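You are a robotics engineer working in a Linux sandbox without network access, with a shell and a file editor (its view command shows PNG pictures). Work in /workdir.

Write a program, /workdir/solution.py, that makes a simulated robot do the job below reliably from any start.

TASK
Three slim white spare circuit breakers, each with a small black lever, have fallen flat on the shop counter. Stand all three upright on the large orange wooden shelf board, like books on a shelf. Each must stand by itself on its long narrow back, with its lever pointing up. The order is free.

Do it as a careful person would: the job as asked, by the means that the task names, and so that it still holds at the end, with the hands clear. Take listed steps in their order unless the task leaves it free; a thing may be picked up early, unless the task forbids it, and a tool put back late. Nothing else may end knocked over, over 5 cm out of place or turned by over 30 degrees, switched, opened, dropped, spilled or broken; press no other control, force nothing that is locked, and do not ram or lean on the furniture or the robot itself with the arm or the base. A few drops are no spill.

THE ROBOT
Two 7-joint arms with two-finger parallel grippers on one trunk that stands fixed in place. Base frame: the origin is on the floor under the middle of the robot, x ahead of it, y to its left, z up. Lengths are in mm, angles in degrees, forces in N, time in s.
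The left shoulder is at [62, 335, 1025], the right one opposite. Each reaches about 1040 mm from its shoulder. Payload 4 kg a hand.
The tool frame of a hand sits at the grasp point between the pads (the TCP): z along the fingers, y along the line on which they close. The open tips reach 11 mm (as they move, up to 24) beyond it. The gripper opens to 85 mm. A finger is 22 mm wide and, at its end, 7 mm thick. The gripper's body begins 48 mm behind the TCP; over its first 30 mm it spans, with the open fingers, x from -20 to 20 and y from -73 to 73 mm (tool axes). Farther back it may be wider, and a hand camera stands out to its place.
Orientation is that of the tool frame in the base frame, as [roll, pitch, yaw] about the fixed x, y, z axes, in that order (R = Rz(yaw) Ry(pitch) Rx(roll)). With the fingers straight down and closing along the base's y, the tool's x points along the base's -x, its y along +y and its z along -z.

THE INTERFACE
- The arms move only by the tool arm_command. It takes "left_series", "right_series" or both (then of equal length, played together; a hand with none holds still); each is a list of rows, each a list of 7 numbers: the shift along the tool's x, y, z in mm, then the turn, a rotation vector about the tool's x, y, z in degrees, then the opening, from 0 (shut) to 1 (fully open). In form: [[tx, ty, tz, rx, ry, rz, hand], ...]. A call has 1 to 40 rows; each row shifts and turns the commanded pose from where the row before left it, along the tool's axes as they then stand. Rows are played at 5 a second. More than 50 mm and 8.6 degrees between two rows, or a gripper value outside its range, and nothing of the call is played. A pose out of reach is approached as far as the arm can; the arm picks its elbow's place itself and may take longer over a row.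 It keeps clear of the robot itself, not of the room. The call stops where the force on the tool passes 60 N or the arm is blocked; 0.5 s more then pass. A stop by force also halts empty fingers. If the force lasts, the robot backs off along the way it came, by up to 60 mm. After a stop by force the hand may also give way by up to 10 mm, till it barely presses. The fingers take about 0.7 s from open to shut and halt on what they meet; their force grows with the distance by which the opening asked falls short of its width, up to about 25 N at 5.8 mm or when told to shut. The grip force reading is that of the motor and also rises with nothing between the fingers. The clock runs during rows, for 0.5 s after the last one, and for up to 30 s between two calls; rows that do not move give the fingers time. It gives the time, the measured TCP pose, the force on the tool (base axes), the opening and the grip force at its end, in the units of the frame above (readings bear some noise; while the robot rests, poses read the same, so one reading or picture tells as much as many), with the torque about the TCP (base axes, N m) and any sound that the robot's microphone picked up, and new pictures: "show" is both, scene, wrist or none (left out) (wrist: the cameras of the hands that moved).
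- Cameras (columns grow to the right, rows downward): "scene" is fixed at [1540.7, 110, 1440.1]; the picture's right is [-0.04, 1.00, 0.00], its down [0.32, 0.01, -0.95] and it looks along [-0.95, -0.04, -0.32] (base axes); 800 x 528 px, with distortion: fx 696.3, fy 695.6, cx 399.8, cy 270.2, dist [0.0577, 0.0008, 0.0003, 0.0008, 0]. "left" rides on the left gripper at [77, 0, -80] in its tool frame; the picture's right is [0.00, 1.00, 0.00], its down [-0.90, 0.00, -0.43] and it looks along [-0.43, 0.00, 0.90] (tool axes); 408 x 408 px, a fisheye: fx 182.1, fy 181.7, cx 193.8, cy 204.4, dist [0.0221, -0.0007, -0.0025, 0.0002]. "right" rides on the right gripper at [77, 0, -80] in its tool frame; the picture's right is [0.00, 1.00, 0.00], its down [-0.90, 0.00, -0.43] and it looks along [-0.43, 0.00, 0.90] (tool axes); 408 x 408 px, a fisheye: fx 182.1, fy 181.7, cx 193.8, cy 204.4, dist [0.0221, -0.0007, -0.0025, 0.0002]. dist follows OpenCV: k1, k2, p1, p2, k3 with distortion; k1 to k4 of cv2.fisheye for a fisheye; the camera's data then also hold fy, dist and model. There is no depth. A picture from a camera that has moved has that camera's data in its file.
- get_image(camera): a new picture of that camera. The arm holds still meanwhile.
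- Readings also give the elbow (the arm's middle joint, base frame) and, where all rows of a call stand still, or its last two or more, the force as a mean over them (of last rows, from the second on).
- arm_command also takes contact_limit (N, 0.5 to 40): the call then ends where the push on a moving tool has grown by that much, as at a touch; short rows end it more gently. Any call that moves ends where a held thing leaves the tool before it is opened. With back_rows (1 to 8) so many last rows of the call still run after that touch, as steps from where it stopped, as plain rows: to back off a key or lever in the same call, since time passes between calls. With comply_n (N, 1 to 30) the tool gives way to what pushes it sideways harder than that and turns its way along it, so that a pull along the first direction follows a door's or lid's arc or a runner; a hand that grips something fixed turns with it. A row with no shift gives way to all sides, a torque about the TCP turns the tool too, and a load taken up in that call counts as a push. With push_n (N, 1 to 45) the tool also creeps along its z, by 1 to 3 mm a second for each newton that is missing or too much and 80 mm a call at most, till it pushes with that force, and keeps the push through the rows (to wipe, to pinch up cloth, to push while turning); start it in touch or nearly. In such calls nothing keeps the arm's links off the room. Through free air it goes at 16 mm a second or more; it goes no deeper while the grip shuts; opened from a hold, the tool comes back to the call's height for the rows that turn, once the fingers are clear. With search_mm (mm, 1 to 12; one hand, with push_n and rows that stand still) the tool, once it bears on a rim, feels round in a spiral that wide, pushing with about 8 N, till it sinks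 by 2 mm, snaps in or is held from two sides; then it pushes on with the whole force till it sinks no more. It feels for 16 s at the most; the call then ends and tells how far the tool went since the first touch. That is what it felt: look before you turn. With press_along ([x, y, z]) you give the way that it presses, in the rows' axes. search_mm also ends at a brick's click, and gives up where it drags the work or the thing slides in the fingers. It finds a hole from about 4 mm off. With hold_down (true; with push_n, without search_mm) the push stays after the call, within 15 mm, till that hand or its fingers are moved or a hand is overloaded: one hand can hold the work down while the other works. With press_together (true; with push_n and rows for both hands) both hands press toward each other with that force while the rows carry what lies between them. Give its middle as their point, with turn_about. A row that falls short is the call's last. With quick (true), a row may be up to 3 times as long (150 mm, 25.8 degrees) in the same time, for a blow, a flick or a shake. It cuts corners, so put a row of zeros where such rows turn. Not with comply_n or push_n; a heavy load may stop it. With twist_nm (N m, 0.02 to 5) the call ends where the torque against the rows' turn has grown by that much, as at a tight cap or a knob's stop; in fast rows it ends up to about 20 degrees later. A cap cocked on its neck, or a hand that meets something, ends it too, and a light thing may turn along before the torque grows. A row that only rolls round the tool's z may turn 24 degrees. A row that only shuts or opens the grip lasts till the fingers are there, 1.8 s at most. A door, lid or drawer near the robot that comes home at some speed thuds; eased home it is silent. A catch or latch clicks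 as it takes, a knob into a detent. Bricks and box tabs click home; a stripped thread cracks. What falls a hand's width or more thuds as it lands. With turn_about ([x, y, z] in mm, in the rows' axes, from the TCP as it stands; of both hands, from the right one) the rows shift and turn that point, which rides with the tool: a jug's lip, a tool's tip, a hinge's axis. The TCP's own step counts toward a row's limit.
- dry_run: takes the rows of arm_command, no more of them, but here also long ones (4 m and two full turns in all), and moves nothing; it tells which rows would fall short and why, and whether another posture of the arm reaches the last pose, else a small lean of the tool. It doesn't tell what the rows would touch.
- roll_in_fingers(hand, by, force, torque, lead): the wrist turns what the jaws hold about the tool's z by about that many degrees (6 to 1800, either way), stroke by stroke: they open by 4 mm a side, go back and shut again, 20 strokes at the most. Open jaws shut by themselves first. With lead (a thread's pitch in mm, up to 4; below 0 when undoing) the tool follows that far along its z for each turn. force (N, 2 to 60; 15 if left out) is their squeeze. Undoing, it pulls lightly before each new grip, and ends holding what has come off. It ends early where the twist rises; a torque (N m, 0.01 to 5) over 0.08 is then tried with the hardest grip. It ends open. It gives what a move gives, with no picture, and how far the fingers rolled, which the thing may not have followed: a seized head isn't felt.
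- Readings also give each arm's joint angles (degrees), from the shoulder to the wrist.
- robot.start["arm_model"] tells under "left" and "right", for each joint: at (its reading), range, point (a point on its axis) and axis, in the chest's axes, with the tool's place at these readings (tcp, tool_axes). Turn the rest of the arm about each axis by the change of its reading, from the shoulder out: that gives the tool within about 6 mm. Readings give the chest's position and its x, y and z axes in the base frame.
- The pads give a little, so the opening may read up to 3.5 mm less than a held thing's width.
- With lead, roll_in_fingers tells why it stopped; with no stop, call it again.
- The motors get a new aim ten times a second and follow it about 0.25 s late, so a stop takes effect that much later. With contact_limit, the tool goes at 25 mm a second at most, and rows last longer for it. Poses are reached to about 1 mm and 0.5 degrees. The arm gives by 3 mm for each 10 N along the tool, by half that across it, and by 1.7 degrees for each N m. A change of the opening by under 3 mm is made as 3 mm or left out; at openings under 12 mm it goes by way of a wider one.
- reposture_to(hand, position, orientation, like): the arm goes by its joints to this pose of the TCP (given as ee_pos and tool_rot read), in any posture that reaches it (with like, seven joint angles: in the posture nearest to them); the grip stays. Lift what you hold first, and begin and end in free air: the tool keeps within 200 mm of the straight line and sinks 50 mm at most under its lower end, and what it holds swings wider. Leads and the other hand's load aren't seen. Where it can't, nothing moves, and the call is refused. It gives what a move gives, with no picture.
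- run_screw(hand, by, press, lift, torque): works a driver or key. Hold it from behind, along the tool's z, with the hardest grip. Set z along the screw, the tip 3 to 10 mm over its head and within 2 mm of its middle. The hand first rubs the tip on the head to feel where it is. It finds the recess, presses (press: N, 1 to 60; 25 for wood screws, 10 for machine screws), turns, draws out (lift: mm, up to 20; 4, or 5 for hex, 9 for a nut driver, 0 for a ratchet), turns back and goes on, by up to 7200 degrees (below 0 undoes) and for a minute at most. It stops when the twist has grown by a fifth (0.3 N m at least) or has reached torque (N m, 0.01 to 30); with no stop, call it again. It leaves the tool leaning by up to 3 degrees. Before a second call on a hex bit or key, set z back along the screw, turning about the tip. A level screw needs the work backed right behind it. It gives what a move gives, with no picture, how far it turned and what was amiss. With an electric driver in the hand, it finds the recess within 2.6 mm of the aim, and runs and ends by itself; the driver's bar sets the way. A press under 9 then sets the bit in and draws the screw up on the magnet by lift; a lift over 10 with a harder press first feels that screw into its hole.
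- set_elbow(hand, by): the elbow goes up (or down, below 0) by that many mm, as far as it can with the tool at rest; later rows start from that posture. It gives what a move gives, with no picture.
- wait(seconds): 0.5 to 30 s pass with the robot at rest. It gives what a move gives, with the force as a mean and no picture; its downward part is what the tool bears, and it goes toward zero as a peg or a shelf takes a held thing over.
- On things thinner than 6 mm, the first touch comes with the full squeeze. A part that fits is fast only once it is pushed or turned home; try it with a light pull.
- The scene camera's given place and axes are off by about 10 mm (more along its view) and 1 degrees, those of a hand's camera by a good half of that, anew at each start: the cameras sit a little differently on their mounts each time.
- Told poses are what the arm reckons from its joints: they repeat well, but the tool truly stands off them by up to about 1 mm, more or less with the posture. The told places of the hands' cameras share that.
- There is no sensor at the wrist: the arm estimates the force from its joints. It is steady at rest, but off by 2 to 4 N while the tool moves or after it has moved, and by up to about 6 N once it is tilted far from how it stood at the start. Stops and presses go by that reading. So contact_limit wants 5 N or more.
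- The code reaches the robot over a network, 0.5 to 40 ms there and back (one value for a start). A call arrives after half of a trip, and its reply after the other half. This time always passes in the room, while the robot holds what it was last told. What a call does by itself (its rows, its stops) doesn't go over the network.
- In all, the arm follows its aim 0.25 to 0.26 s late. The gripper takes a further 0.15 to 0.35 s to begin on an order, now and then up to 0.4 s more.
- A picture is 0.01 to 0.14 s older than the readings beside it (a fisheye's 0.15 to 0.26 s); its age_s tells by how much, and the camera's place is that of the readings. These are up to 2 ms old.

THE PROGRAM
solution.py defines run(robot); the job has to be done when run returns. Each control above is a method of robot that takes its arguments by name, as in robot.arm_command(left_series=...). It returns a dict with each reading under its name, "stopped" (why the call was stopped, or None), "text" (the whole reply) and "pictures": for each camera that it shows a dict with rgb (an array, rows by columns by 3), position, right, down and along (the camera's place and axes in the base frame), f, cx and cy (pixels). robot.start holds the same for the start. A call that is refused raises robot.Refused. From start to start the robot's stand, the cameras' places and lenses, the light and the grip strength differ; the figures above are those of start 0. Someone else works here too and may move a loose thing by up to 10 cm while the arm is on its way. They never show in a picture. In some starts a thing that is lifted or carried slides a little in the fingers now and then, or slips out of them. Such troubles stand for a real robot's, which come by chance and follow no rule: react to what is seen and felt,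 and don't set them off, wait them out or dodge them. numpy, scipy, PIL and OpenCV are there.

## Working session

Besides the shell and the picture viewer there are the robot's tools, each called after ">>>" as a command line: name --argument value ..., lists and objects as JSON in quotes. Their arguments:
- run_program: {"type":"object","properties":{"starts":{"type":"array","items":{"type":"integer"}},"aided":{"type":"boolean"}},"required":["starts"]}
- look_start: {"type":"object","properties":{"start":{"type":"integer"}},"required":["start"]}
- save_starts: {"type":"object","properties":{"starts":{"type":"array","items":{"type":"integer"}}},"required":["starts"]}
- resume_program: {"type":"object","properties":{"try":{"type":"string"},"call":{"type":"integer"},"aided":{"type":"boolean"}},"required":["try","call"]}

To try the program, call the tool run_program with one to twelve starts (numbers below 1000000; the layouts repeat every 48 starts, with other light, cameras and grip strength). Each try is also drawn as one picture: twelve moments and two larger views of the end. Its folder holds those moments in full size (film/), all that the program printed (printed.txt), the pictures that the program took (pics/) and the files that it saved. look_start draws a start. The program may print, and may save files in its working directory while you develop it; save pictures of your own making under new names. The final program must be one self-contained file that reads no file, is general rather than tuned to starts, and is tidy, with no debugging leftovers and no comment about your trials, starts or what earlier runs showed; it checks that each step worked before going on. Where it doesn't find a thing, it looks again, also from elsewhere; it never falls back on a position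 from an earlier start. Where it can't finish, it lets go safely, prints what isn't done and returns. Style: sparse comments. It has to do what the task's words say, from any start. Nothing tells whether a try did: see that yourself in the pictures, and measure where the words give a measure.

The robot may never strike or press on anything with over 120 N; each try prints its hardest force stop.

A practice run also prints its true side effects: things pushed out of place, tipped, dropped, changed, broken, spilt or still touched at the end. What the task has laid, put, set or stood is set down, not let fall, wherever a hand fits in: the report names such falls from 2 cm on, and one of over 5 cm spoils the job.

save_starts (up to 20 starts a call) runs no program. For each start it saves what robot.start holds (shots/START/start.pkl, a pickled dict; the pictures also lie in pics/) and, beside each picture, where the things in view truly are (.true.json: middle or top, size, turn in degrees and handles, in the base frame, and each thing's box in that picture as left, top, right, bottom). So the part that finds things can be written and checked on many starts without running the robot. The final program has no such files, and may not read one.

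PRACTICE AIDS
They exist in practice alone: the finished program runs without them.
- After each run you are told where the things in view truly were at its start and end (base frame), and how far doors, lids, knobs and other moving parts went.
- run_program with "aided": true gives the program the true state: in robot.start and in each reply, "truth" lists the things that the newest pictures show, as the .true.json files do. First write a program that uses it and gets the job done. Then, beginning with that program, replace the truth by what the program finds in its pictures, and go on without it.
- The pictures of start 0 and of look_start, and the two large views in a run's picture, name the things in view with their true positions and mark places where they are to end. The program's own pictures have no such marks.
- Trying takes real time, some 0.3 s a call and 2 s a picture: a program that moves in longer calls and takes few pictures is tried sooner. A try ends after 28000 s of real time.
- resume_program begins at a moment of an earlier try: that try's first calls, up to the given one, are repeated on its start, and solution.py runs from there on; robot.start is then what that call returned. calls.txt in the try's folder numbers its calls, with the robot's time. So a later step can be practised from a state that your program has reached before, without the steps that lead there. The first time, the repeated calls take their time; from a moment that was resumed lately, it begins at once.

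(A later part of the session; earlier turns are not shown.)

```bash
cd /workdir && cat dev/p3_scene.py
```

```text
CELL = 3.0
GRID = np.dstack(np.meshgrid(np.arange(330, 1110, CELL), np.arange(-720, 720, CELL), indexing="ij"))


def plane(level):
    return np.dstack([GRID, np.full(GRID.shape[:2], level)])


def cells(points):
    index = np.clip((points[..., :2] - GRID[0, 0]) / CELL + 0.5, 0, np.subtract(GRID.shape[:2], 1)).astype(int)
    return index[..., 0], index[..., 1]


def disc(radius):
    return cv2.getStructuringElement(cv2.MORPH_ELLIPSE, (2 * int(round(radius / CELL)) + 1,) * 2)


def largest_patch(mask):
    labels, count = ndimage.label(mask)
    return labels == np.bincount(labels.ravel(), minlength=2)[1:].argmax() + 1


def hull(points):
    outline = cv2.convexHull(np.column_stack(cells(points)[::-1]).astype(np.int32))
    return cv2.fillConvexPoly(np.zeros(GRID.shape[:2], np.uint8), outline, 1) > 0


def edges_at(view, image, level):
    """The slope's direction in the image, laid out on the map at this height."""
    points = plane(level)
    slope = np.dstack(np.gradient(cv2.GaussianBlur(lookup(image, view.project(points)), (0, 0), 1)))
    return slope / (np.linalg.norm(slope, axis=2, keepdims=True) + 0.01) * view.sees(points)[..., None]


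def find_level(views, images, region, levels):
    """The height at which the views' images agree best about what lies in the region."""
    scores = []
    for level in levels:
        fields = [edges_at(view, image, level)[region] for view, image in zip(views, images)]
        scores.append(sum((a * b).sum() / np.sqrt((a * a).sum() * (b * b).sum() + 1)
                          for a, b in itertools.combinations(fields, 2)))
    return levels[np.argmax(scores)]


def orange_or_not(views, level, breakers=()):
    """The cells that some view shows orange, and those that some view shows otherwise."""
    points, votes, vetoes = plane(level), False, False
    for view in views:
        red, green, blue = np.moveaxis(lookup(view.rgb, view.project(points)), -1, 0)
        orange = (red > 35) & (blue < 0.6 * red) & (blue < 0.75 * green) & (green > 0.5 * red) & (green < 0.88 * red)
        seen = view.sees(points, breakers)
        votes, vetoes = votes | (seen & orange), vetoes | (seen & ~orange)
    return votes, vetoes


def orange_patch(views, level):
    votes, vetoes = orange_or_not(views, level)
    return largest_patch(ndimage.binary_opening(votes & ~vetoes, disc(9)))


def board_level(views, counter):
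    near = ndimage.binary_dilation(orange_patch(views, counter + 25), disc(6), iterations=4)
    warmth = [(view.rgb[..., 0] - view.rgb[..., 2]) / (view.rgb[..., ::2].sum(2) + 20) for view in views]
    level = find_level(views, warmth, near, counter + np.arange(6, 80, 4.0))
    return find_level(views, [view.grey for view in views], near, level + np.arange(-3, 7.1))


def find_board(views, level, shoulder):
    """The board's top: a pose in its middle with x along it, away from the shoulder, and its half length and width."""
    patch = orange_patch(views, level)
    if patch.sum() * CELL ** 2 < 150 * 200:
        return None
    centre, size, heading = cv2.minAreaRect(GRID[patch].astype(np.float32))
    if patch.sum() * CELL ** 2 < 0.65 * size[0] * size[1]:
        return None
    heading += 90 * (size[1] > size[0])
    heading += 180 * (turn("z", heading)[:2, 0] @ (centre - shoulder[:2]) < 0)
    return frame(turn("z", heading), [*centre, level]), np.sort(size)[::-1] / 2


def counter_level(views, below):
    """Roughly the counter's height, from what lies on it ahead of the robot."""
    ahead = (np.abs(GRID - [690, 0]) < [210, 400]).all(2)
    board = ndimage.binary_dilation(orange_patch(views, below - 160), disc(6), iterations=6)
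    return find_level(views, [view.grey for view in views], ahead & ~board, below - np.arange(60, 330, 6.0))


def beyond_edge(views, level):
    """The cells between the robot and the counter's near edge, the longest straight line across its front."""
    fields, best = np.array([edges_at(view, view.grey, level) for view in views]), (0, GRID[..., 0] < 0)
    for heading in np.arange(-15, 15.1, 0.5):
        normal = turn("z", heading)[:2, 0]
        line = (GRID @ normal / CELL).astype(int)
        votes = np.bincount(line.ravel(), edge_match(fields, normal, False).sum(0).ravel())[:int(650 / CELL)]
        best = max(best, (votes.max(), line <= votes.argmax() + 2), key=lambda found: found[0])
    return best[1]


def clutter_in(view, level, breakers):
    """Which cells the view shows, and which of them hold something other than the counter's even grey."""
    points = plane(level)
    pixels, seen = view.project(points), view.sees(points)
    rgb = lookup(cv2.GaussianBlur(view.rgb, (0, 0), 0.8), pixels) + 4
    tint = np.log(rgb[..., ::2] / rgb[..., 1:2])
    tinted = np.linalg.norm(tint - np.median(tint[seen], 0), axis=2) > 0.16
    grey = lookup(view.grey, pixels)
    around = ndimage.median_filter(np.where(seen, grey, np.median(grey[seen]))[::3, ::3], 17)
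    stark = np.abs(np.log((grey + 0.01) / cv2.resize(around + 0.01, grey.shape[::-1]))) > 0.45
    busy = cv2.blur(np.minimum(lookup(np.linalg.norm(view.slope, axis=2), pixels), 3), (7, 7)) > 1.7
    hidden = ~view.sees(points, breakers) & seen
    clear = ~ndimage.binary_dilation(hidden, disc(6), iterations=3)
    busy = ndimage.binary_erosion(ndimage.binary_closing(busy & clear, disc(9)), disc(6))
    return seen & ~hidden, tinted | (stark & clear) | busy


class Ground:
    """The counter, the board and the loose things around them, as a map of heights."""

    def __init__(self, counter, off, board, half):
        self.counter, self.off, self.board, self.half = counter, off, board, half
        self.seen = np.zeros(GRID.shape[:2], bool)
        self.things = self.seen.copy()

    def inset(self, points):
        """How far the points lie within the board's outline."""
        return (self.half - np.abs(apply(np.linalg.inv(self.board), points)[..., :2])).min(-1)

    def level(self, points, margin=0):
        return np.where(self.inset(points) > margin, self.board[2, 3], self.counter)

    def gap_under(self, pose):
        points = apply(pose, VOLUME)
        return (points[:, 2] - self.level(points, 3)).min() - 4

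    def update(self, views, breakers):
        points = plane(self.counter)
        nearest = np.full(GRID.shape[:2], 640.0)
        for view in views:
            seen, things = clutter_in(view, self.counter, breakers)
            share = (view.eye[2] - self.board[2, 3]) / (view.eye[2] - self.counter)
            seen &= (self.inset(view.eye + share * (points - view.eye)) < -8) | (self.inset(points) > 0)
            distance = np.linalg.norm(points - view.eye, axis=2)
            use = seen & (distance < nearest) & ~(self.seen & (distance > 500))
            self.things[use], nearest[use] = things[use], distance[use]
        self.seen |= nearest < 640
        things = ndimage.binary_fill_holes(self.things & ~self.off & (self.inset(points) < -12))
        for pose in breakers:
            things &= ~hull(apply(pose, CORNERS))
        labels, count = ndimage.label(things)
        things &= (np.bincount(labels.ravel()) > 14)[labels]
        # One view gives no height, so a thing is taken to be taller the broader it is.
        depth = ndimage.distance_transform_edt(things) * CELL
        self.clutter = 8.0 * things
        for radius, height in ((12, 32), (42, 70), (60, 140)):
            if depth.max() > radius:
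                self.clutter[things & (ndimage.distance_transform_edt(depth <= radius) * CELL < radius + 12)] = height
        votes, vetoes = orange_or_not(views, self.board[2, 3], breakers)
        self.clutter[ndimage.binary_opening(vetoes & ~votes & (self.inset(points) > 8), disc(6))] = 70

    def relief(self, breakers, clutter=True):
        heights = self.level(plane(0), -CELL) + self.clutter * clutter
        for pose in breakers:
            points = apply(pose, FINE_SURFACE)
            np.maximum.at(heights, cells(points), points[:, 2])
        return ndimage.grey_dilation(heights, footprint=disc(CELL))


FINE_SURFACE = surface(BREAKER, 1.5)
VOLUME = np.array([point for point in itertools.product(range(-36, 37, 6), (-5, 0, 5), range(4, 62, 6))
                   if inside(np.array(point), BREAKER)], float)
SIDEWAYS = turn("x", 90)
OTHER_WAY = frame(turn("z", 180))


def all_round(rotations, step, span=360):
    yaws = turn("z", np.arange(0, span, step)[:, None])
    return (yaws[:, None] @ np.reshape(rotations, (-1, 3, 3))).reshape(-1, 3, 3)


STEADY = np.vstack([all_round(SIDEWAYS, 10), all_round(np.eye(3), 10, 180), all_round(turn("y", 90), 10)])
LEANING = all_round(turn("xy", [(a, 0) for a in (-62, -40, -20, 20, 40, 62)] + [(0, b) for b in (-40, -20, 20, 40)]
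                         + list(itertools.product((-20, 20), repeat=2))) @ SIDEWAYS, 12)


def candidates(view, rotations, spots):
    """The best matching pose of a breaker round each spot, with its score."""
    ways = np.arange(16) * np.pi / 8
    response = np.array([cv2.dilate(edge_match(view.direction, normal), np.ones((3, 3))) * (view.depth > 999)
                         for normal in np.column_stack([np.cos(ways), np.sin(ways)])], np.float32)
    shifts = np.array(list(itertools.product(np.arange(-30, 31, 4.0), repeat=2))) @ np.eye(2, 3)
    strides = np.array([1, response.shape[2]])
    found = []
    for spot in spots:
        poses = resting(rotations, spot, spot[2])
        _, pixels, normal, weight, _ = view.outlines(poses)
        way = np.round(np.arctan2(normal[..., 1], normal[..., 0]) * 8 / np.pi).astype(int) % 16
        index = way * response[0].size + pixels.round().astype(int) @ strides
        centre = spot + 15 * UP
        offsets = (view.project(centre + shifts) - view.project(centre)).round().astype(int) @ strides
        scores = np.array([w[w > 0] @ response.take(i[w > 0, None] + offsets, mode="clip") / (w.sum() + 4)
                           for w, i in zip(weight, index)])
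        for best in np.argsort(-scores.max(1))[:2]:
            found.append((scores[best].max(), shifted(poses[best], shifts[scores[best].argmax()])))
    return found


def lean(pose):
    return np.degrees(np.arccos(min(np.abs(pose[2, :3]).max(), 1)))


def plumbed(pose):
    """The pose turned about its middle till its most upright axis is plumb."""
    axis = np.abs(pose[2, :3]).argmax()
    swing = unit(np.cross(pose[:3, axis] * np.sign(pose[2, axis]), UP)) * lean(pose)
    about = frame(origin=middle(pose))
    return about @ nudge(np.r_[0, 0, 0, swing]) @ np.linalg.inv(about) @ pose


def right_way_round(views, pose, doubt=1.0):
    """The pose, turned end for end if the black lever shows at the other end of the nose."""
    def shade(way):
        points = apply(way, np.array([(x, y, 69.0) for x in (-8, -6, -4) for y in (-3, 0, 3)]))
        return sum(lookup(view.grey, view.project(points)).mean() / np.linalg.norm(points[0] - view.eye) ** 2
                   for view in views if view.sees(apply(pose, np.array([[-8, 0, 69.0], [8, 0, 69.0]]))).all())

    return pose @ OTHER_WAY if shade(pose @ OTHER_WAY) < doubt * shade(pose) else pose


def refine(views, pose, others, slack=8):
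    """Fits a breaker near the pose: steady on one of its faces, unless the pictures show that it leans."""
    steady = fit_breaker(views, plumbed(pose), [slack, slack, 5, 0, 0, 8], others)
    leaning = fit_breaker(views, pose if lean(pose) > 1 else steady, [slack, slack, 5, 8, 8, 8], others)
    gain = agreement(views, leaning, others) - agreement(views, steady, others)
    return right_way_round(views, leaning if gain > 0.03 and lean(leaning) > 4 else steady)


def looks_white(views, pose, others):
    """Whether the pictures are light and of little colour where the breaker would be."""
    points, good = apply(pose, VOLUME), []
    for view in views:
        pixels = view.project(points)
        red, _, blue = lookup(view.rgb, pixels).T
        good += list(((blue > 0.58 * red) & (lookup(view.grey, pixels) > 0.3))[view.sees(points, others)])
    return len(good) > 20 and np.mean(good) > 0.8


def overlap(a, b):
    return inside(apply(np.linalg.inv(a) @ b, VOLUME), BREAKER, -3).mean() > 0.04


def credit(views, pose, others):
    """The views' agreement with the pose, less the edges it would hide on the others; each camera may aim a bit off."""
    aims = np.array(list(itertools.product((-0.006, 0, 0.006), repeat=2)))
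    totals = np.zeros(2)
    for view in views:
        shifts = aims @ view.camera[:3, :2].T * np.linalg.norm(middle(pose) - view.eye)
        found, expected = view.support(shifted(pose, shifts), others)
        best = (found / (expected + 1)).argmax()
        hidden = sum(view.support(other, without(others, other))[0]
                     - view.support(other, [*without(others, other), pose])[0]
                     for other in others if apart(pose, other) < 120)
        totals += np.array([found[best] - hidden, expected[best]]) * expected[best]
    return totals[0] / (totals[1] + 60) * looks_white(views, pose, others)


def best_three(views, pool):
    """Picks breakers, the clearest first, from pairs of a pose and how much is in its favour beforehand."""
    found, scores = [], []
    while pool and len(found) < COUNT:
        marks = [credit(views, pose, found) + favour for pose, favour in pool]
        if max(marks) < 0.48:
            break
        found.append(pool[np.argmax(marks)][0])
        scores.append(max(marks))
        pool = [(pose, favour) for pose, favour in pool if not overlap(pose, found[-1])]
    return found, scores


def find_breakers(views, ground, expected):
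    """Looks for the breakers where they are expected, then all over, and at last leaning on something too."""
    def weighed(poses):
        for pose in poses:
            gap = ground.gap_under(pose)
            if -12 < gap < 26 and not ground.off[cells(middle(pose))]:
                unusual = lean(pose) > 1 or abs(gap) > 8 or pose[2, 2] < -0.9
                unmoved = any(apart(pose, old) < 8 and abs(pose[:3, 1:3].T @ old[:3, 1:3]).trace() > 1.98
                              for old in expected)
                yield pose, -0.04 if unusual else 0.1 * unmoved

    spots = plane(ground.counter)[10::20, 10::20][~ground.off[10::20, 10::20]]
    on_board = spots[ground.inset(spots) > -40] + UP * (ground.board[2, 3] - ground.counter)
    spots = np.vstack([spots[ground.inset(spots) < 40], on_board])
    pool = list(weighed(refine(views, pose, without(expected, pose)) for pose in expected))
    found, scores = best_three(views, pool)
    for rotations in (STEADY, LEANING):
        sure = [pose for pose, score in zip(found, scores) if score > 0.56 + 0.04 * bool(expected)]
        if len(sure) == COUNT:
            break
        guesses = [guess for view in views for guess in candidates(
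            view, rotations, spots[view.sees(spots) & (np.linalg.norm(spots - view.eye, axis=1) < 500)])]
        guesses = [pose for _, pose in sorted(guesses, key=lambda guess: -guess[0])[:300]
                   if looks_white(views, pose, ()) and not any(overlap(pose, other) for other in sure)]
        pool += weighed(refine(views, pose, sure) for pose in guesses[:70])
        found, scores = best_three(views, pool)
    return found


def find_in_hand(view, held):
    """Where the breaker sits in the tool frame after any slide or turn between the pads; None if it doesn't show."""
    slides = np.arange(-15, 15.1, 1.5)
    changes = np.array([(x, 0, z, 0, a, 0) for x in slides for z in slides[::2] for a in np.arange(-36, 37, 3.0)])
    pads = view.tool @ frame(origin=[0, 0, 12])
    moves = frames(turn("y", changes[:, 4:5]), changes[:, :3])
    poses = pads @ moves @ np.linalg.inv(pads) @ view.tool @ held
    doubt = np.linalg.norm(changes / [300, 1, 300, 1, 600, 1], axis=1)
    found, expected = view.support(poses)
    best = np.argsort(doubt - found / (expected + 20))[:12]
    square = [fit_breaker([view], poses[i], [2, 1, 2, 0, 3, 0], axes=pads, spans=(3, 2, 1.5)) for i in best]
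    askew = [fit_breaker([view], poses[i], [2, 1, 2, 2, 3, 2], axes=pads, spans=(5, 3, 2, 1.5)) for i in best]
    fits = np.array(square + askew)
    found, expected = view.support(fits)
    scores = found / (expected + 20) - np.r_[doubt[best], doubt[best] + 0.06]
    return np.linalg.inv(view.tool) @ fits[scores.argmax()] if scores.max() > 0.35 else None
```

```bash
cd /workdir && cat dev/p4_arm.py dev/p5_plan.py
```

```text
def pointing(heading, tilt):
    """Tool orientation that leans from straight down towards the heading, with the camera on top."""
    return turn("z", heading) @ turn("y", -tilt) @ DOWN


def heading_of(vectors):
    return np.degrees(np.arctan2(vectors[..., 1], vectors[..., 0]))


def wrapped(degrees):
    return (degrees + 180) % 360 - 180


class Arm:
    def __init__(self, robot, side):
        self.robot, self.side = robot, side
        start, model = robot.start, robot.start["arm_model"][side]
        joints = np.array([model["point"][i] for i in (1, 3, 5)] + [model["tcp"]], float)
        self.shoulder = joints[0] @ np.array(start["chest axes"]) + start["chest position"]
        self.upper, self.fore, self.hand = np.linalg.norm(np.diff(joints, axis=0), axis=1)
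        self.outward = np.sign(self.shoulder[1])
        self.opening = OPEN
        self.read(start)
        picture = start["pictures"][side]
        camera = frame(np.column_stack([picture[key] for key in ("right", "down", "along")]), picture["position"])
        self.mount = np.linalg.inv(self.pose) @ frame(Rotation.from_matrix(camera[:3, :3]).as_matrix(), camera[:3, 3])

    def read(self, reply):
        rotation = turn("xyz", reply[f"{self.side}_tool_rot"])
        self.pose = self.aim = frame(rotation, reply[f"{self.side}_ee_pos"])
        self.width = reply[f"{self.side}_grip_width"]

    def look(self):
        picture = self.robot.get_image(camera=self.side)["pictures"][self.side]
        return View(picture, self.pose, self.mount, self.width)

    def split(self, tools):
        """Orientation as a lean from straight down (x, y) and a twist, counted the way that the wrist can roll."""
        x, z = tools[..., :3, 0], tools[..., :3, 2]
        lean = unit(np.cross(z, UP))[..., :2] * np.degrees(np.arccos(np.clip(-z[..., 2:], -1, 1)))
        ahead = heading_of(tools[..., :3, 3] - self.hand * z - self.shoulder)
        twist = heading_of(x + z * x[..., 2:] / (1 - z[..., 2:] + 1e-9))
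        return np.concatenate([lean, (ahead + wrapped(twist - ahead))[..., None]], -1)

    def blend(self, a, b, shares):
        shares = np.asarray(shares, float)[:, None]
        parts = self.split(a) * (1 - shares) + self.split(b) * shares
        lean = Rotation.from_rotvec(parts * [1, 1, 0], degrees=True).as_matrix()
        return frames(lean @ turn("z", parts[:, 2:]) @ DOWN, a[:3, 3] * (1 - shares) + b[:3, 3] * shares)

    def between(self, a, b, mm, degrees):
        steps = max(np.linalg.norm(b[:3, 3] - a[:3, 3]) / mm, np.linalg.norm(self.split(b) - self.split(a)) / degrees)
        return self.blend(a, b, np.linspace(0, 1, int(steps) + 2)[1:])

    def strain(self, tools):
        """How awkward the poses are with the elbow up; infinite if out of reach."""
        z = tools[..., :3, 2]
        wrist = tools[..., :3, 3] - self.hand * z - self.shoulder
        span, way = np.linalg.norm(wrist, axis=-1), unit(wrist)
        along = (self.upper ** 2 - self.fore ** 2 + span ** 2) / (2 * span)
        rise = np.sqrt(np.maximum(self.upper ** 2 - along ** 2, 0))
        elbow = along[..., None] * way + rise[..., None] * unit(UP - way * way[..., 2:])
        bend = np.degrees(np.arccos(np.clip((unit(wrist - elbow) * z).sum(-1), -1, 1)))
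        twist = np.abs(self.split(tools)[..., 2] - heading_of(wrist))
        spare = self.upper + self.fore - span
        across = -self.outward * (wrist[..., 1] + self.shoulder[1])
        excess = [(70 - spare) / 60, (bend - 90) / 20, (twist - 90) / 60, (420 - span) / 100, across / 120,
                  (z[..., 2] + 0.48) / 0.2]
        cost = sum(np.maximum(part, 0) ** 2 for part in excess)
        return np.where((spare > 14) & (bend < 112) & (twist < 160) & (span > 300) & (across < 220), cost, np.inf)

    def rows(self, poses):
        steps = np.linalg.inv([self.aim, *poses[:-1]]) @ np.array(poses)
        turns = Rotation.from_matrix(steps[:, :3, :3]).as_rotvec(degrees=True)
        return np.column_stack([steps[:, :3, 3], turns, np.full(len(steps), self.opening / OPEN)]).round(3).tolist()

    def can_follow(self, poses):
        picks = np.unique(np.linspace(0, len(poses) - 1, 40).round().astype(int))
        try:
            reply = self.robot.dry_run(**{f"{self.side}_series": self.rows([poses[i] for i in picks])})
        except self.robot.Refused:
            return False
        return not any("would fall short" in key for key in reply)

    def move(self, goals, mm=30, degrees=7, **options):
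        """Goes through the goals and comes to rest; returns why it was stopped, if it was."""
        poses = [self.aim]
        for goal in np.reshape(goals, (-1, 4, 4)):
            poses += list(self.between(poses[-1], goal, mm, degrees))
        rows = self.rows(poses[1:] + poses[-1:] * 2)
        for first in range(0, len(rows), 40):
            try:
                reply = self.robot.arm_command(**{f"{self.side}_series": rows[first:first + 40]}, **options)
            except self.robot.Refused as refusal:
                return f"refused: {refusal}"
            self.read(reply)
            if reply["stopped"]:
                return reply["stopped"]
        if options:
            # The hand may be pressing on something, so its aim can lie beyond where it is.
            self.aim = poses[-1]
        return None

    def raise_elbow(self):
        """Undoes the sideways drift of the elbow that builds up over many moves."""
        with contextlib.suppress(self.robot.Refused):
            self.read(self.robot.set_elbow(hand=self.side, by=200))

    def is_at(self, goal):
        return np.linalg.norm(self.pose[:3, 3] - goal[:3, 3]) < 4 and turn_between(self.pose, goal) < 3

    def set_fingers(self, opening):
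        if np.linalg.norm(self.aim[:3, 3] - self.pose[:3, 3]) > 1.5:
            self.move(self.pose)
        self.opening = opening
        self.move(self.aim)


# Where the pads can bear on a breaker: the closing axis, the two faces along it, and how awkward that is.
SITES = [(0, -22, 22, 0), (2, 0, 65, 0), (1, -9, 9, 0.5), (2, 0, 45, 1), (0, -40, 40, 6)]
TICKS = np.arange(-64.0, 65)
LOAD_POINTS = surface(BREAKER, 9)
STANDOFF = 55
CARRY_HEIGHT = 18
PITCH = 32
LAST_PLACE = 66

Grip = collections.namedtuple("Grip", "name tool width cost")
Move = collections.namedtuple("Move", "cost arm pose grip goal planner")


def opening_for(width):
    return min(width + 20, OPEN)


def backed(tools, by=STANDOFF):
    return shifted(tools, -by * tools[..., :3, 2])


@functools.cache
def grip_table():
    """For each site and direction of the fingers, the cost of every place of their tips, across and in depth."""
    def first(mask, half):
        wide = ndimage.maximum_filter1d(mask, 2 * half + 1, axis=0)
        return np.where(wide, TICKS, np.inf).min(1, keepdims=True)

    table = []
    for (axis, low, high, awkward), degrees in itertools.product(SITES, range(0, 360, 15)):
        y = np.eye(3)[axis]
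        z = Rotation.from_rotvec(y * degrees, degrees=True).apply(np.eye(3)[axis - 1])
        x, centre = np.cross(y, z), MIDDLE * (1 - y)
        sheet = centre + TICKS[:, None, None] * x + TICKS[:, None] * z
        bears = inside(sheet + (low + 0.5) * y, BREAKER) & inside(sheet + (high - 0.5) * y, BREAKER)
        juts = inside(sheet + (low - 1) * y, BREAKER) | inside(sheet + (high + 1) * y, BREAKER)
        solid = inside(sheet + (low + high) / 2 * y, BREAKER) | juts | bears
        area = np.cumsum(ndimage.uniform_filter1d(bears * 21.0, 21, axis=0), 1)
        area[:, 30:] = area[:, 30:] - area[:, :-30]
        deepest = np.minimum.reduce([first(juts, 14) - 3, first(juts, 23) + 33, first(solid, 23) + 52])
        cost = 150 / (area + 1) + np.hypot(TICKS[:, None], TICKS - 8) / 100 + awkward
        cost[(area < 100) | (TICKS > deepest)] = np.inf
        table.append((frame(np.column_stack([x, y, z]), centre + (low + high) / 2 * y), high - low, cost))
    return table


def grips_on(pose):
    """The best grip from each direction that keeps the finger tips off what the breaker lies on."""
    for number, (base, width, cost) in enumerate(grip_table()):
        rise_x, rise_y, rise_z, height = (pose @ base)[2]
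        if rise_z > -0.15 or abs(rise_y) > 0.75:
            continue
        lowest = height - 11 * abs(rise_x) - (opening_for(width) / 2 + 7) * abs(rise_y)
        cost = np.where(lowest + TICKS[:, None] * rise_x + TICKS * rise_z > bottom(pose) + 2.2, cost, np.inf)
        across, deep = np.unravel_index(cost.argmin(), cost.shape)
        if np.isfinite(cost[across, deep]):
            tool = base @ frame(origin=[TICKS[across], 0, TICKS[deep] - finger_tip(width)])
            for side, way in enumerate((tool, tool @ OTHER_WAY)):
                yield Grip((number, side), way, width, cost[across, deep])


def stands_on_board(ground, pose):
    base = apply(pose, CORNERS[CORNERS[:, 2] == 0])
    return pose[2, 2] > 0.995 and ground.inset(base).min() > 5 and abs(pose[2, 3] - ground.board[2, 3]) < 12


def place_in_row(ground, pose):
    """How far the breaker is from the board's near end, and how far beside its middle line."""
    return apply(np.linalg.inv(ground.board), middle(pose))[:2] + [ground.half[0], 0]


def row_of(ground, breakers):
    """The breakers that stand in line, from the far one on, each with room in front for those still to come."""
    row = []
    for pose in sorted(breakers, key=lambda pose: -place_in_row(ground, pose)[0]):
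        depth, aside = place_in_row(ground, pose)
        square = abs(pose[:3, 1] @ ground.board[:3, 0]) > np.cos(np.radians(20))
        roomy = depth > LAST_PLACE - 24 + PITCH * (COUNT - 1 - len(row))
        if stands_on_board(ground, pose) and square and roomy and abs(aside) < 50:
            row.append(pose)
    return row


def distance_from(mask):
    return ndimage.distance_transform_edt(~mask) * CELL if mask.any() else np.full(mask.shape, 999.0)


def lifts_over(heights, tools, points):
    """How far each pose has to rise for the points to come level with the heights."""
    points = apply(tools, points)
    return (heights[cells(points)] - points[..., 2]).max(-1)


def ramped(path, lifts):
    """The path raised by at least the lifts, with slopes before and after each rise."""
    gone = np.r_[0, np.cumsum(np.linalg.norm(np.diff(apply(path, np.array([0, 0, -60.0]))[:, :2], axis=0), axis=1))]
    heights = (path[:, 2, 3] + lifts - 0.8 * np.maximum(np.abs(gone - gone[:, None]) - 15, 0)).max(1)
    return shifted(path, (heights - path[:, 2, 3])[:, None] * UP)


def free_route(arm, heights, goal):
    """A way for the open, empty hand that stays well above everything."""
    path = np.array([arm.pose, *arm.between(arm.pose, goal, 25, 6)])
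    lifts = lifts_over(ndimage.maximum_filter(heights, 7), path, hand_points(OPEN)) + 20
    return [*ramped(path, np.maximum(lifts, 0)), goal]


class Planner:
    """Finds grips, goals and ways for one breaker among the other things."""

    def __init__(self, ground, arms, pose, others, row):
        self.ground, self.arms, self.pose = ground, arms, pose
        self.heights = ground.relief(others)
        self.firm = ground.relief([other for other in others if abs(other[2, 1]) < 0.7], clutter=False)
        bare = ground.relief([], clutter=False)
        self.room = distance_from((self.heights > bare + 1) | ground.off)
        self.to_standing = distance_from(self.firm > bare + 1)
        self.to_edge = np.abs(ground.inset(plane(0)))
        to_small = distance_from((ground.clutter > 0) & (ground.clutter < 10))
        self.risk = 8 * np.maximum(1 - self.room / 70, 0) ** 2 + 12 * np.maximum(1 - to_small / 100, 0) ** 2
        self.places, self.place_costs = self.places_on_board(row)

    def places_on_board(self, row):
        ground = self.ground
        wanted = np.array([LAST_PLACE + PITCH * (COUNT - 1 - len(row)), 0.0])
        if row:
            depth, aside = min((place_in_row(ground, pose) for pose in row), key=lambda place: place[0])
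            wanted = np.array([np.clip(depth - PITCH, 28, wanted[0] + 10), aside])
        steps = np.array(list(itertools.product(np.arange(-108, 150, 6), np.arange(-120, 121, 15))))
        origins = (wanted + steps - [ground.half[0], 0]) @ np.eye(2, 3)
        places = np.vstack([ground.board @ frames(turn("z", way), origins) for way in (90, -90)])
        base = apply(places, LOAD_POINTS[LOAD_POINTS[:, 2] == 0])
        fits = (ground.inset(base).min(1) > 15) & (self.room[cells(base)].min(1) > 4)
        return places[fits], np.tile(np.linalg.norm(steps / [12, 18], axis=1), 2)[fits]

    def hold_costs(self, arm, grip, poses, costs, most=60):
        """Adds what it costs to hold the breaker at each pose; only the most promising are worked out."""
        tools = poses @ grip.tool
        costs = costs + (arm.strain(tools) + arm.strain(backed(tools))) / 2
        costs[~(tools[:, 2, 2] < -0.15)] = np.inf
        chosen = np.argsort(costs)[:most]
        chosen = chosen[np.isfinite(costs[chosen])]
        points = np.vstack([hand_points(opening_for(grip.width)), corners(finger_boxes(grip.width))])
        crowding = np.maximum(lifts_over(self.heights, tools[chosen], points), 0) / 2.5
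        result = np.full(len(poses), np.inf)
        result[chosen] = np.where(lifts_over(self.firm, tools[chosen], points) > 1, np.inf, costs[chosen] + crowding)
        return result

    def stopovers(self):
        """Free spots to put the breaker down for a better grip, and the cost of going on from there."""
        ground, spots = self.ground, plane(0)[::8, ::8].reshape(-1, 3)
        room = np.minimum.reduce([self.room, self.to_edge - 8, self.to_standing - 30])[cells(spots)]
        spots, room = spots[(room > 52) & ground.seen[cells(spots)]], room[(room > 52) & ground.seen[cells(spots)]]
        spots[:, 2] = ground.level(spots)
        away = np.linalg.norm(spots - middle(self.pose), axis=1) + np.linalg.norm(spots - ground.board[:3, 3], axis=1)
        line = middle(self.pose) + np.linspace(0, 1, 12)[:, None, None] * (spots - middle(self.pose))
        away += self.risk[cells(line)].mean(0) * np.linalg.norm(spots - middle(self.pose), axis=1)
        spot_costs = away / 400 + np.maximum(90 - room, 0) / 25 + 2 * (abs(spots[:, 2] - bottom(self.pose)) > 15)
        poses, costs = [], []
        for rotation, awkward in ((SIDEWAYS, 0), (np.eye(3), 1)):
            these = resting(all_round(rotation, 15), spots[:, None], spots[:, None, 2]).reshape(-1, 4, 4)
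            these_costs, best = np.repeat(spot_costs, 24) + awkward, np.full(len(these), np.inf)
            onward = [(self.best_goal(arm, grip, True)[0] + grip.cost, arm, grip)
                      for arm, grip in itertools.product(self.arms, grips_on(frame(rotation)))]
            for cost, arm, grip in sorted(onward, key=lambda option: option[0])[:8]:
                best = np.minimum(best, self.hold_costs(arm, grip, these, these_costs + cost, 500))
            poses += [these[np.isfinite(best)], these[np.isfinite(best)] @ OTHER_WAY]
            costs += [best[np.isfinite(best)]] * 2
        return np.vstack(poses), np.concatenate(costs)

    def best_goal(self, arm, grip, direct):
        poses, costs = (self.places, self.place_costs) if direct else self.stopovers
        if not len(poses):
            return np.inf, None
        if not direct:
            twist = np.abs(arm.split(poses @ grip.tool) - arm.split(self.pose @ grip.tool))[:, 2]
            costs = costs + twist / 200 + 1
        costs = self.hold_costs(arm, grip, poses, costs)
        return costs.min(), poses[costs.argmin()]

    def moves(self, direct):
        for arm, grip in itertools.product(self.arms, grips_on(self.pose)):
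            taking = self.hold_costs(arm, grip, self.pose[None], np.array([grip.cost]))[0]
            if np.isfinite(taking):
                cost, goal = self.best_goal(arm, grip, direct)
                if np.isfinite(cost):
                    yield Move(taking + cost, arm, self.pose, grip, goal, self)
        if not direct:
            yield from self.slides()

    def slide_goals(self):
        """Where the breaker can slide to in a straight line, and what that and gripping it there cost."""
        ground, shifts = self.ground, np.outer(np.arange(0, 161, 10), [1, 0, 0])
        tracks = middle(self.pose) + shifts @ all_round(np.eye(3), 15).swapaxes(1, 2)
        level = min((ground.counter, ground.board[2, 3]), key=lambda height: abs(height - bottom(self.pose)))
        poses = resting(plumbed(self.pose)[:3, :3], tracks, level)
        blocked = (np.abs(self.heights - level) > 1)[cells(apply(poses, LOAD_POINTS))].mean(-1)
        free = (np.maximum.accumulate(blocked, 1) < blocked[0, 0] + 0.01) & (blocked == 0) & (shifts[:, 0] > 25)
        free &= ~ground.off[cells(tracks)]
        costs = (np.cumsum(blocked, 1) + shifts[:, 0] / 100 + self.risk[cells(tracks)] / 2)[free]
        poses, gripping = poses[free], np.full(free.sum(), np.inf)
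        for arm, grip in itertools.product(self.arms, grips_on(poses[0]) if free.any() else ()):
            gripping = np.minimum(gripping, self.hold_costs(arm, grip, poses, costs + grip.cost))
        return poses, gripping

    def slides(self):
        """Moves that draw a lying breaker out of a tight spot under the finger tips."""
        if abs(self.pose[2, 1]) < 0.7:
            return
        goals, costs = self.slide_goals()
        top = apply(self.pose, MIDDLE + [0, 9 * np.sign(self.pose[2, 1]), 0])
        for arm, aside, tilt in itertools.product(self.arms, (0, -30, 30, -60, 60), (15, 30, 45, 60)):
            rotation = pointing(heading_of(top - arm.shoulder) + aside, tilt)
            tool = frame(rotation, top + UP - rotation @ [-11, 0, finger_tip(opening_for(0))])
            grip = Grip(("slide", aside, tilt), np.linalg.inv(self.pose) @ tool, 0, 5 + abs(tilt - 35) / 60)
            pressing = self.hold_costs(arm, grip, self.pose[None], np.array([grip.cost]))[0]
            ends = shifted(self.pose, (middle(goals) - middle(self.pose)) * [1, 1, 0])
            totals = self.hold_costs(arm, grip, ends, costs + pressing)
            if np.isfinite(totals).any():
                yield Move(totals.min(), arm, self.pose, grip, ends[totals.argmin()], self)

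    def carry(self, arm, grip, start, goal):
        """A low way to just above the goal, or before it in the row, over bare ground as far as can be."""
        end = goal @ grip.tool
        if stands_on_board(self.ground, goal):
            end = shifted(end, -self.ground.board[:3, 0] * np.clip(place_in_row(self.ground, goal)[0] - 30, 0, 18))
        centre = apply(np.linalg.inv(grip.tool), MIDDLE)
        a, b = apply(start, centre), apply(end, centre)
        length, swing = np.linalg.norm(b - a), np.linalg.norm(arm.split(end) - arm.split(start))
        t = np.linspace(0, 1, int(max(length / 14, swing / 3.2)) + 3)
        turned = arm.blend(start, end, np.minimum(t / 0.7, 1))
        sideways = unit(np.cross(UP, b - a)) * min(1, length / 250)
        load, heights = apply(np.linalg.inv(grip.tool), LOAD_POINTS), ndimage.maximum_filter(self.heights, 5)
        best = (np.inf, None)
        for bow, wave in itertools.product(range(-160, 161, 32), range(-70, 71, 35)):
            track = a + np.outer(t, b - a) + np.outer(bow * np.sin(np.pi * t) + wave * np.sin(2 * np.pi * t), sideways)
            path = shifted(turned, track - apply(turned, centre))
            path = ramped(path, np.maximum(lifts_over(heights, path, load) + CARRY_HEIGHT,
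                                           lifts_over(heights, path, hand_points(grip.width)) + 8))
            at = cells(track)
            drop = apply(path, load)[..., 2].min(1) - self.ground.level(track)
            risk = self.risk[at] + 1.5 * (self.to_edge[at] < 30) + drop / 15
            strain = arm.strain(path)
            travel = np.linalg.norm(np.diff(track, axis=0), axis=1).sum() + 50
            cost = travel * np.mean(1 + risk + 0.3 * np.minimum(strain, 200))
            best = min(best, (cost, path), key=lambda found: found[0])
        return best[1]
```

```bash
cd /workdir && cat dev/p6_job.py
```

```text
# Where the hands look from: side, x, y, heading and tilt.
LOOKOUTS = [("left", 560, 430, -35, 30), ("right", 580, -50, 30, 28), ("right", 560, -230, 0, 18)]
MORE_LOOKOUTS = [("left", 560, 200, -20, 25), ("left", 470, 400, 0, 12), ("right", 680, -150, 15, 45),
                 ("right", 560, -400, -15, 25)]
MOST_MOVES = 45


class Mishap(Exception):
    """A step didn't go as planned."""


class Transfer:
    """One arm taking one breaker to its goal."""

    def __init__(self, move, ground):
        self.arm, self.grip, self.goal, self.planner = move.arm, move.grip, move.goal, move.planner
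        self.ground = ground

    def breaker(self):
        return self.arm.pose @ np.linalg.inv(self.grip.tool)

    def check_hold(self):
        if abs(self.arm.width - self.grip.width) > 4:
            raise Mishap("the fingers don't hold the breaker as they should")

    def go(self, goals, **pace):
        stopped = self.arm.move(goals, **pace)
        if stopped:
            raise Mishap(stopped)
        self.check_hold()

    def take(self, pose):
        arm, pick = self.arm, pose @ self.grip.tool
        arm.opening = opening_for(self.grip.width)
        arm.move(backed(pick, STANDOFF - 5))
        arm.move(pick, mm=6, contact_limit=10)
        if not arm.is_at(pick):
            raise Mishap("the hand didn't reach the breaker")
        arm.set_fingers(0)
        self.check_hold()

    def carry(self):
        path = self.planner.carry(self.arm, self.grip, self.arm.pose, self.goal)
        self.go(path[0], mm=8)
        self.go(path, mm=20, degrees=5)

    def check_seat(self):
        held = find_in_hand(self.arm.look(), np.linalg.inv(self.grip.tool))
        if held is not None:
            self.grip = self.grip._replace(tool=np.linalg.inv(held))

    def touch_down(self):
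        """Lowers the hand until what it holds bears on something; a stop in mid-air is tried again."""
        arm = self.arm
        for _ in range(4):
            before, pose = arm.pose[2, 3], self.breaker()
            gap = max(bottom(pose) - self.ground.level(middle(pose)), 0)
            stopped = arm.move(shifted(arm.pose, -UP * (gap + 14)), mm=2, contact_limit=6)
            lowered = before - arm.pose[2, 3]
            if arm.width < 4 or lowered < 2 or (stopped and lowered > gap - 6):
                return

    def stand(self):
        """Stands the breaker at the goal, allowing for any shift between the fingers."""
        self.check_seat()
        for _ in range(3):
            above = shifted(self.goal @ self.grip.tool, 10 * UP)
            if not np.isfinite(self.arm.strain(above)) or above[2, 2] > -0.1:
                raise Mishap("the breaker has turned too far between the fingers")
            rise = above[2, 3] - self.arm.pose[2, 3]
            self.go([shifted(self.arm.pose, UP * max(rise, 0)), shifted(above, UP * max(-rise, 0)), above],
                    mm=8, degrees=3)
            self.touch_down()
            self.check_hold()
            self.check_seat()
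            if self.breaker()[2, 2] > np.cos(np.radians(5)):
                return

    def deliver(self):
        self.carry()
        if self.goal[2, 2] > 0.9:
            self.stand()
        else:
            self.touch_down()

    def let_go(self):
        self.arm.set_fingers(opening_for(self.grip.width))
        self.arm.move(backed(self.arm.pose), mm=12)

    def perform(self, pose):
        """Returns where the breaker is thought to be afterwards, or None if it couldn't be gripped."""
        try:
            self.take(pose)
        except Mishap:
            self.let_go()
            return None
        try:
            self.deliver()
        except Mishap:
            self.arm.set_fingers(0)
            if self.arm.width > 4:
                self.touch_down()
        left_at = self.breaker()
        self.let_go()
        return left_at


class Slide(Transfer):
    """One arm drawing one breaker along under its finger tips."""

    def perform(self, pose):
        arm, press = self.arm, pose @ self.grip.tool
        arm.opening = opening_for(0)
        arm.move(shifted(press, 14 * UP), mm=8)
        arm.move(shifted(press, -8 * UP), mm=2, contact_limit=5)
        way = (middle(self.goal) - middle(pose)) * [1, 1, 0]
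        arm.move(shifted(arm.pose, way), mm=6, push_n=6, press_along=(-UP @ press[:3, :3]).tolist())
        left_at = self.breaker()
        arm.move([shifted(arm.pose, 15 * UP), shifted(backed(arm.pose, 30), 15 * UP)], mm=8)
        return left_at


class Job:
    def __init__(self, robot):
        self.robot = robot
        self.arms = {side: Arm(robot, side) for side in ("right", "left")}
        self.height = self.arms["right"].pose[2, 3] + 35
        self.ground, self.breakers, self.failures = None, [], []

    def travel(self, arm, goal):
        arm.opening = OPEN
        if not arm.is_at(goal):
            arm.move(free_route(arm, self.ground.relief(self.breakers), goal) if self.ground else goal)
        return arm.is_at(goal)

    def look_round(self, thorough):
        looks = []
        for side, x, y, heading, tilt in MORE_LOOKOUTS * thorough + LOOKOUTS:
            arm = self.arms[side]
            self.travel(arm, frame(pointing(heading, tilt), [x, y, self.height]))
            looks.append((arm, arm.look()))
        return looks

    def get_bearings(self):
        """Calibrates the cameras and finds the counter, the board and the breakers."""
        for thorough in (False, True):
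            looks = self.look_round(thorough)
            for side, arm in self.arms.items():
                pictures = [view.picture for owner, view in looks if owner is arm]
                arm.mount = calibrate(pictures + [self.robot.start["pictures"][side]], arm.mount)
            views = [View(view.picture, view.tool, arm.mount, OPEN) for arm, view in looks]
            counter = counter_level(views, self.height - 35)
            board = find_board(views, board_level(views, counter), self.arms["right"].shoulder)
            if board:
                self.ground = Ground(counter, beyond_edge(views, counter), *board)
                self.breakers = find_breakers(views, self.ground, [])
                lying = [bottom(pose) for pose in self.breakers if self.ground.inset(middle(pose)) < 0]
                self.ground.counter = np.median(lying) if lying else counter
                self.ground.update(views, self.breakers)
            if len(self.breakers) == COUNT:
                return

    def survey(self):
        ground = self.ground
        for thorough in (False, True):
            views = [view for _, view in self.look_round(thorough)]
            board = find_board(views, ground.board[2, 3], self.arms["right"].shoulder)
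            if board and np.abs(board[1] - ground.half).max() < 8:
                ground.board = board[0]
            self.breakers = find_breakers(views, ground, self.breakers)
            if len(self.breakers) == COUNT:
                break
        ground.update(views, self.breakers)

    def standing(self):
        return [pose for pose in self.breakers if stands_on_board(self.ground, pose)]

    def settled(self, pose):
        """The pose moved onto the level that it evidently rests on."""
        gap = bottom(pose) - self.ground.level(middle(pose))
        return shifted(pose, -UP * gap) if gap < 6 else pose

    def penalty(self, move):
        return sum(4 for failed in self.failures if failed.arm is move.arm and failed.grip.name == move.grip.name
                   and overlap(failed.pose, move.pose))

    def feasible(self, move):
        arm, pick = move.arm, move.pose @ move.grip.tool
        way_there = free_route(arm, self.ground.relief(self.breakers), backed(pick))
        way_on = move.planner.carry(arm, move.grip, pick, move.goal) if move.grip.width else []
        return arm.can_follow([*way_there[1::2], backed(pick), pick, *way_on[::3], move.goal @ move.grip.tool])

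    def choose(self, done):
        """The next move: straight to the row if a grip allows it, else to a spot from where one does."""
        planners = [Planner(self.ground, list(self.arms.values()), self.settled(pose), without(self.breakers, pose),
                            done) for pose in without(self.breakers, *done)]
        moves = []
        for direct in (True, False):
            for planner in planners:
                urgency = 4 * (self.ground.inset(middle(planner.pose)) > -30)
                moves += [move._replace(cost=move.cost + self.penalty(move) + 4 - urgency)
                          for move in planner.moves(direct)]
            moves.sort(key=lambda move: move.cost)
            for move in moves[:25]:
                if direct and move.cost > 9:
                    break
                if self.feasible(move):
                    return move
        return None

    def aim(self, move, others):
        """Hovers before the breaker and looks at it closely; None if it isn't as the move expects."""
        if not self.travel(move.arm, backed(move.pose @ move.grip.tool)):
            return None
        view, tilt = move.arm.look(), 4 * (lean(move.pose) > 1)
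        pose = fit_breaker([view], move.pose, [8, 8, 5, tilt, tilt, 6], others, spans=(7, 5, 3, 2, 1.5))
        if agreement([view], pose, others) < 0.45 or turn_between(pose, move.pose) > 12:
            return None
        return right_way_round([view], pose, doubt=0.7)

    def perform(self, move):
        others = [pose for pose in self.breakers if not overlap(pose, move.pose)]
        pose = self.aim(move, others)
        if pose is not None and turn_between(pose, move.pose) > 90:
            self.breakers = others + [pose]
            return
        action = Transfer if move.grip.width else Slide
        left_at = None if pose is None else action(move, self.ground).perform(pose)
        if left_at is None:
            self.failures.append(move)
        else:
            self.breakers = others + [left_at]
        self.survey()
        move.arm.raise_elbow()

    def work(self):
        """First aims at a neat row; failing that, any breaker that stands on the board is left there."""
        self.get_bearings()
        neat = True
        for count in range(MOST_MOVES if self.ground else 0):
            done = row_of(self.ground, self.breakers) if neat else self.standing()
            if len(done) == COUNT:
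                return
            move = self.choose(done)
            if move:
                self.perform(move)
            elif neat:
                self.survey()
            else:
                return
            neat = neat and move is not None and count < MOST_MOVES // 2


def run(robot):
    job = Job(robot)
    job.work()
    if job.ground is None:
        print("Not done: the shelf board wasn't found, so no breaker was moved.")
    elif len(job.standing()) < COUNT:
        print(f"Not done: only {len(job.standing())} of {COUNT} breakers stand on the board"
              f" ({len(job.breakers)} are in sight).")
    else:
        print("All three breakers stand on the board.")
```

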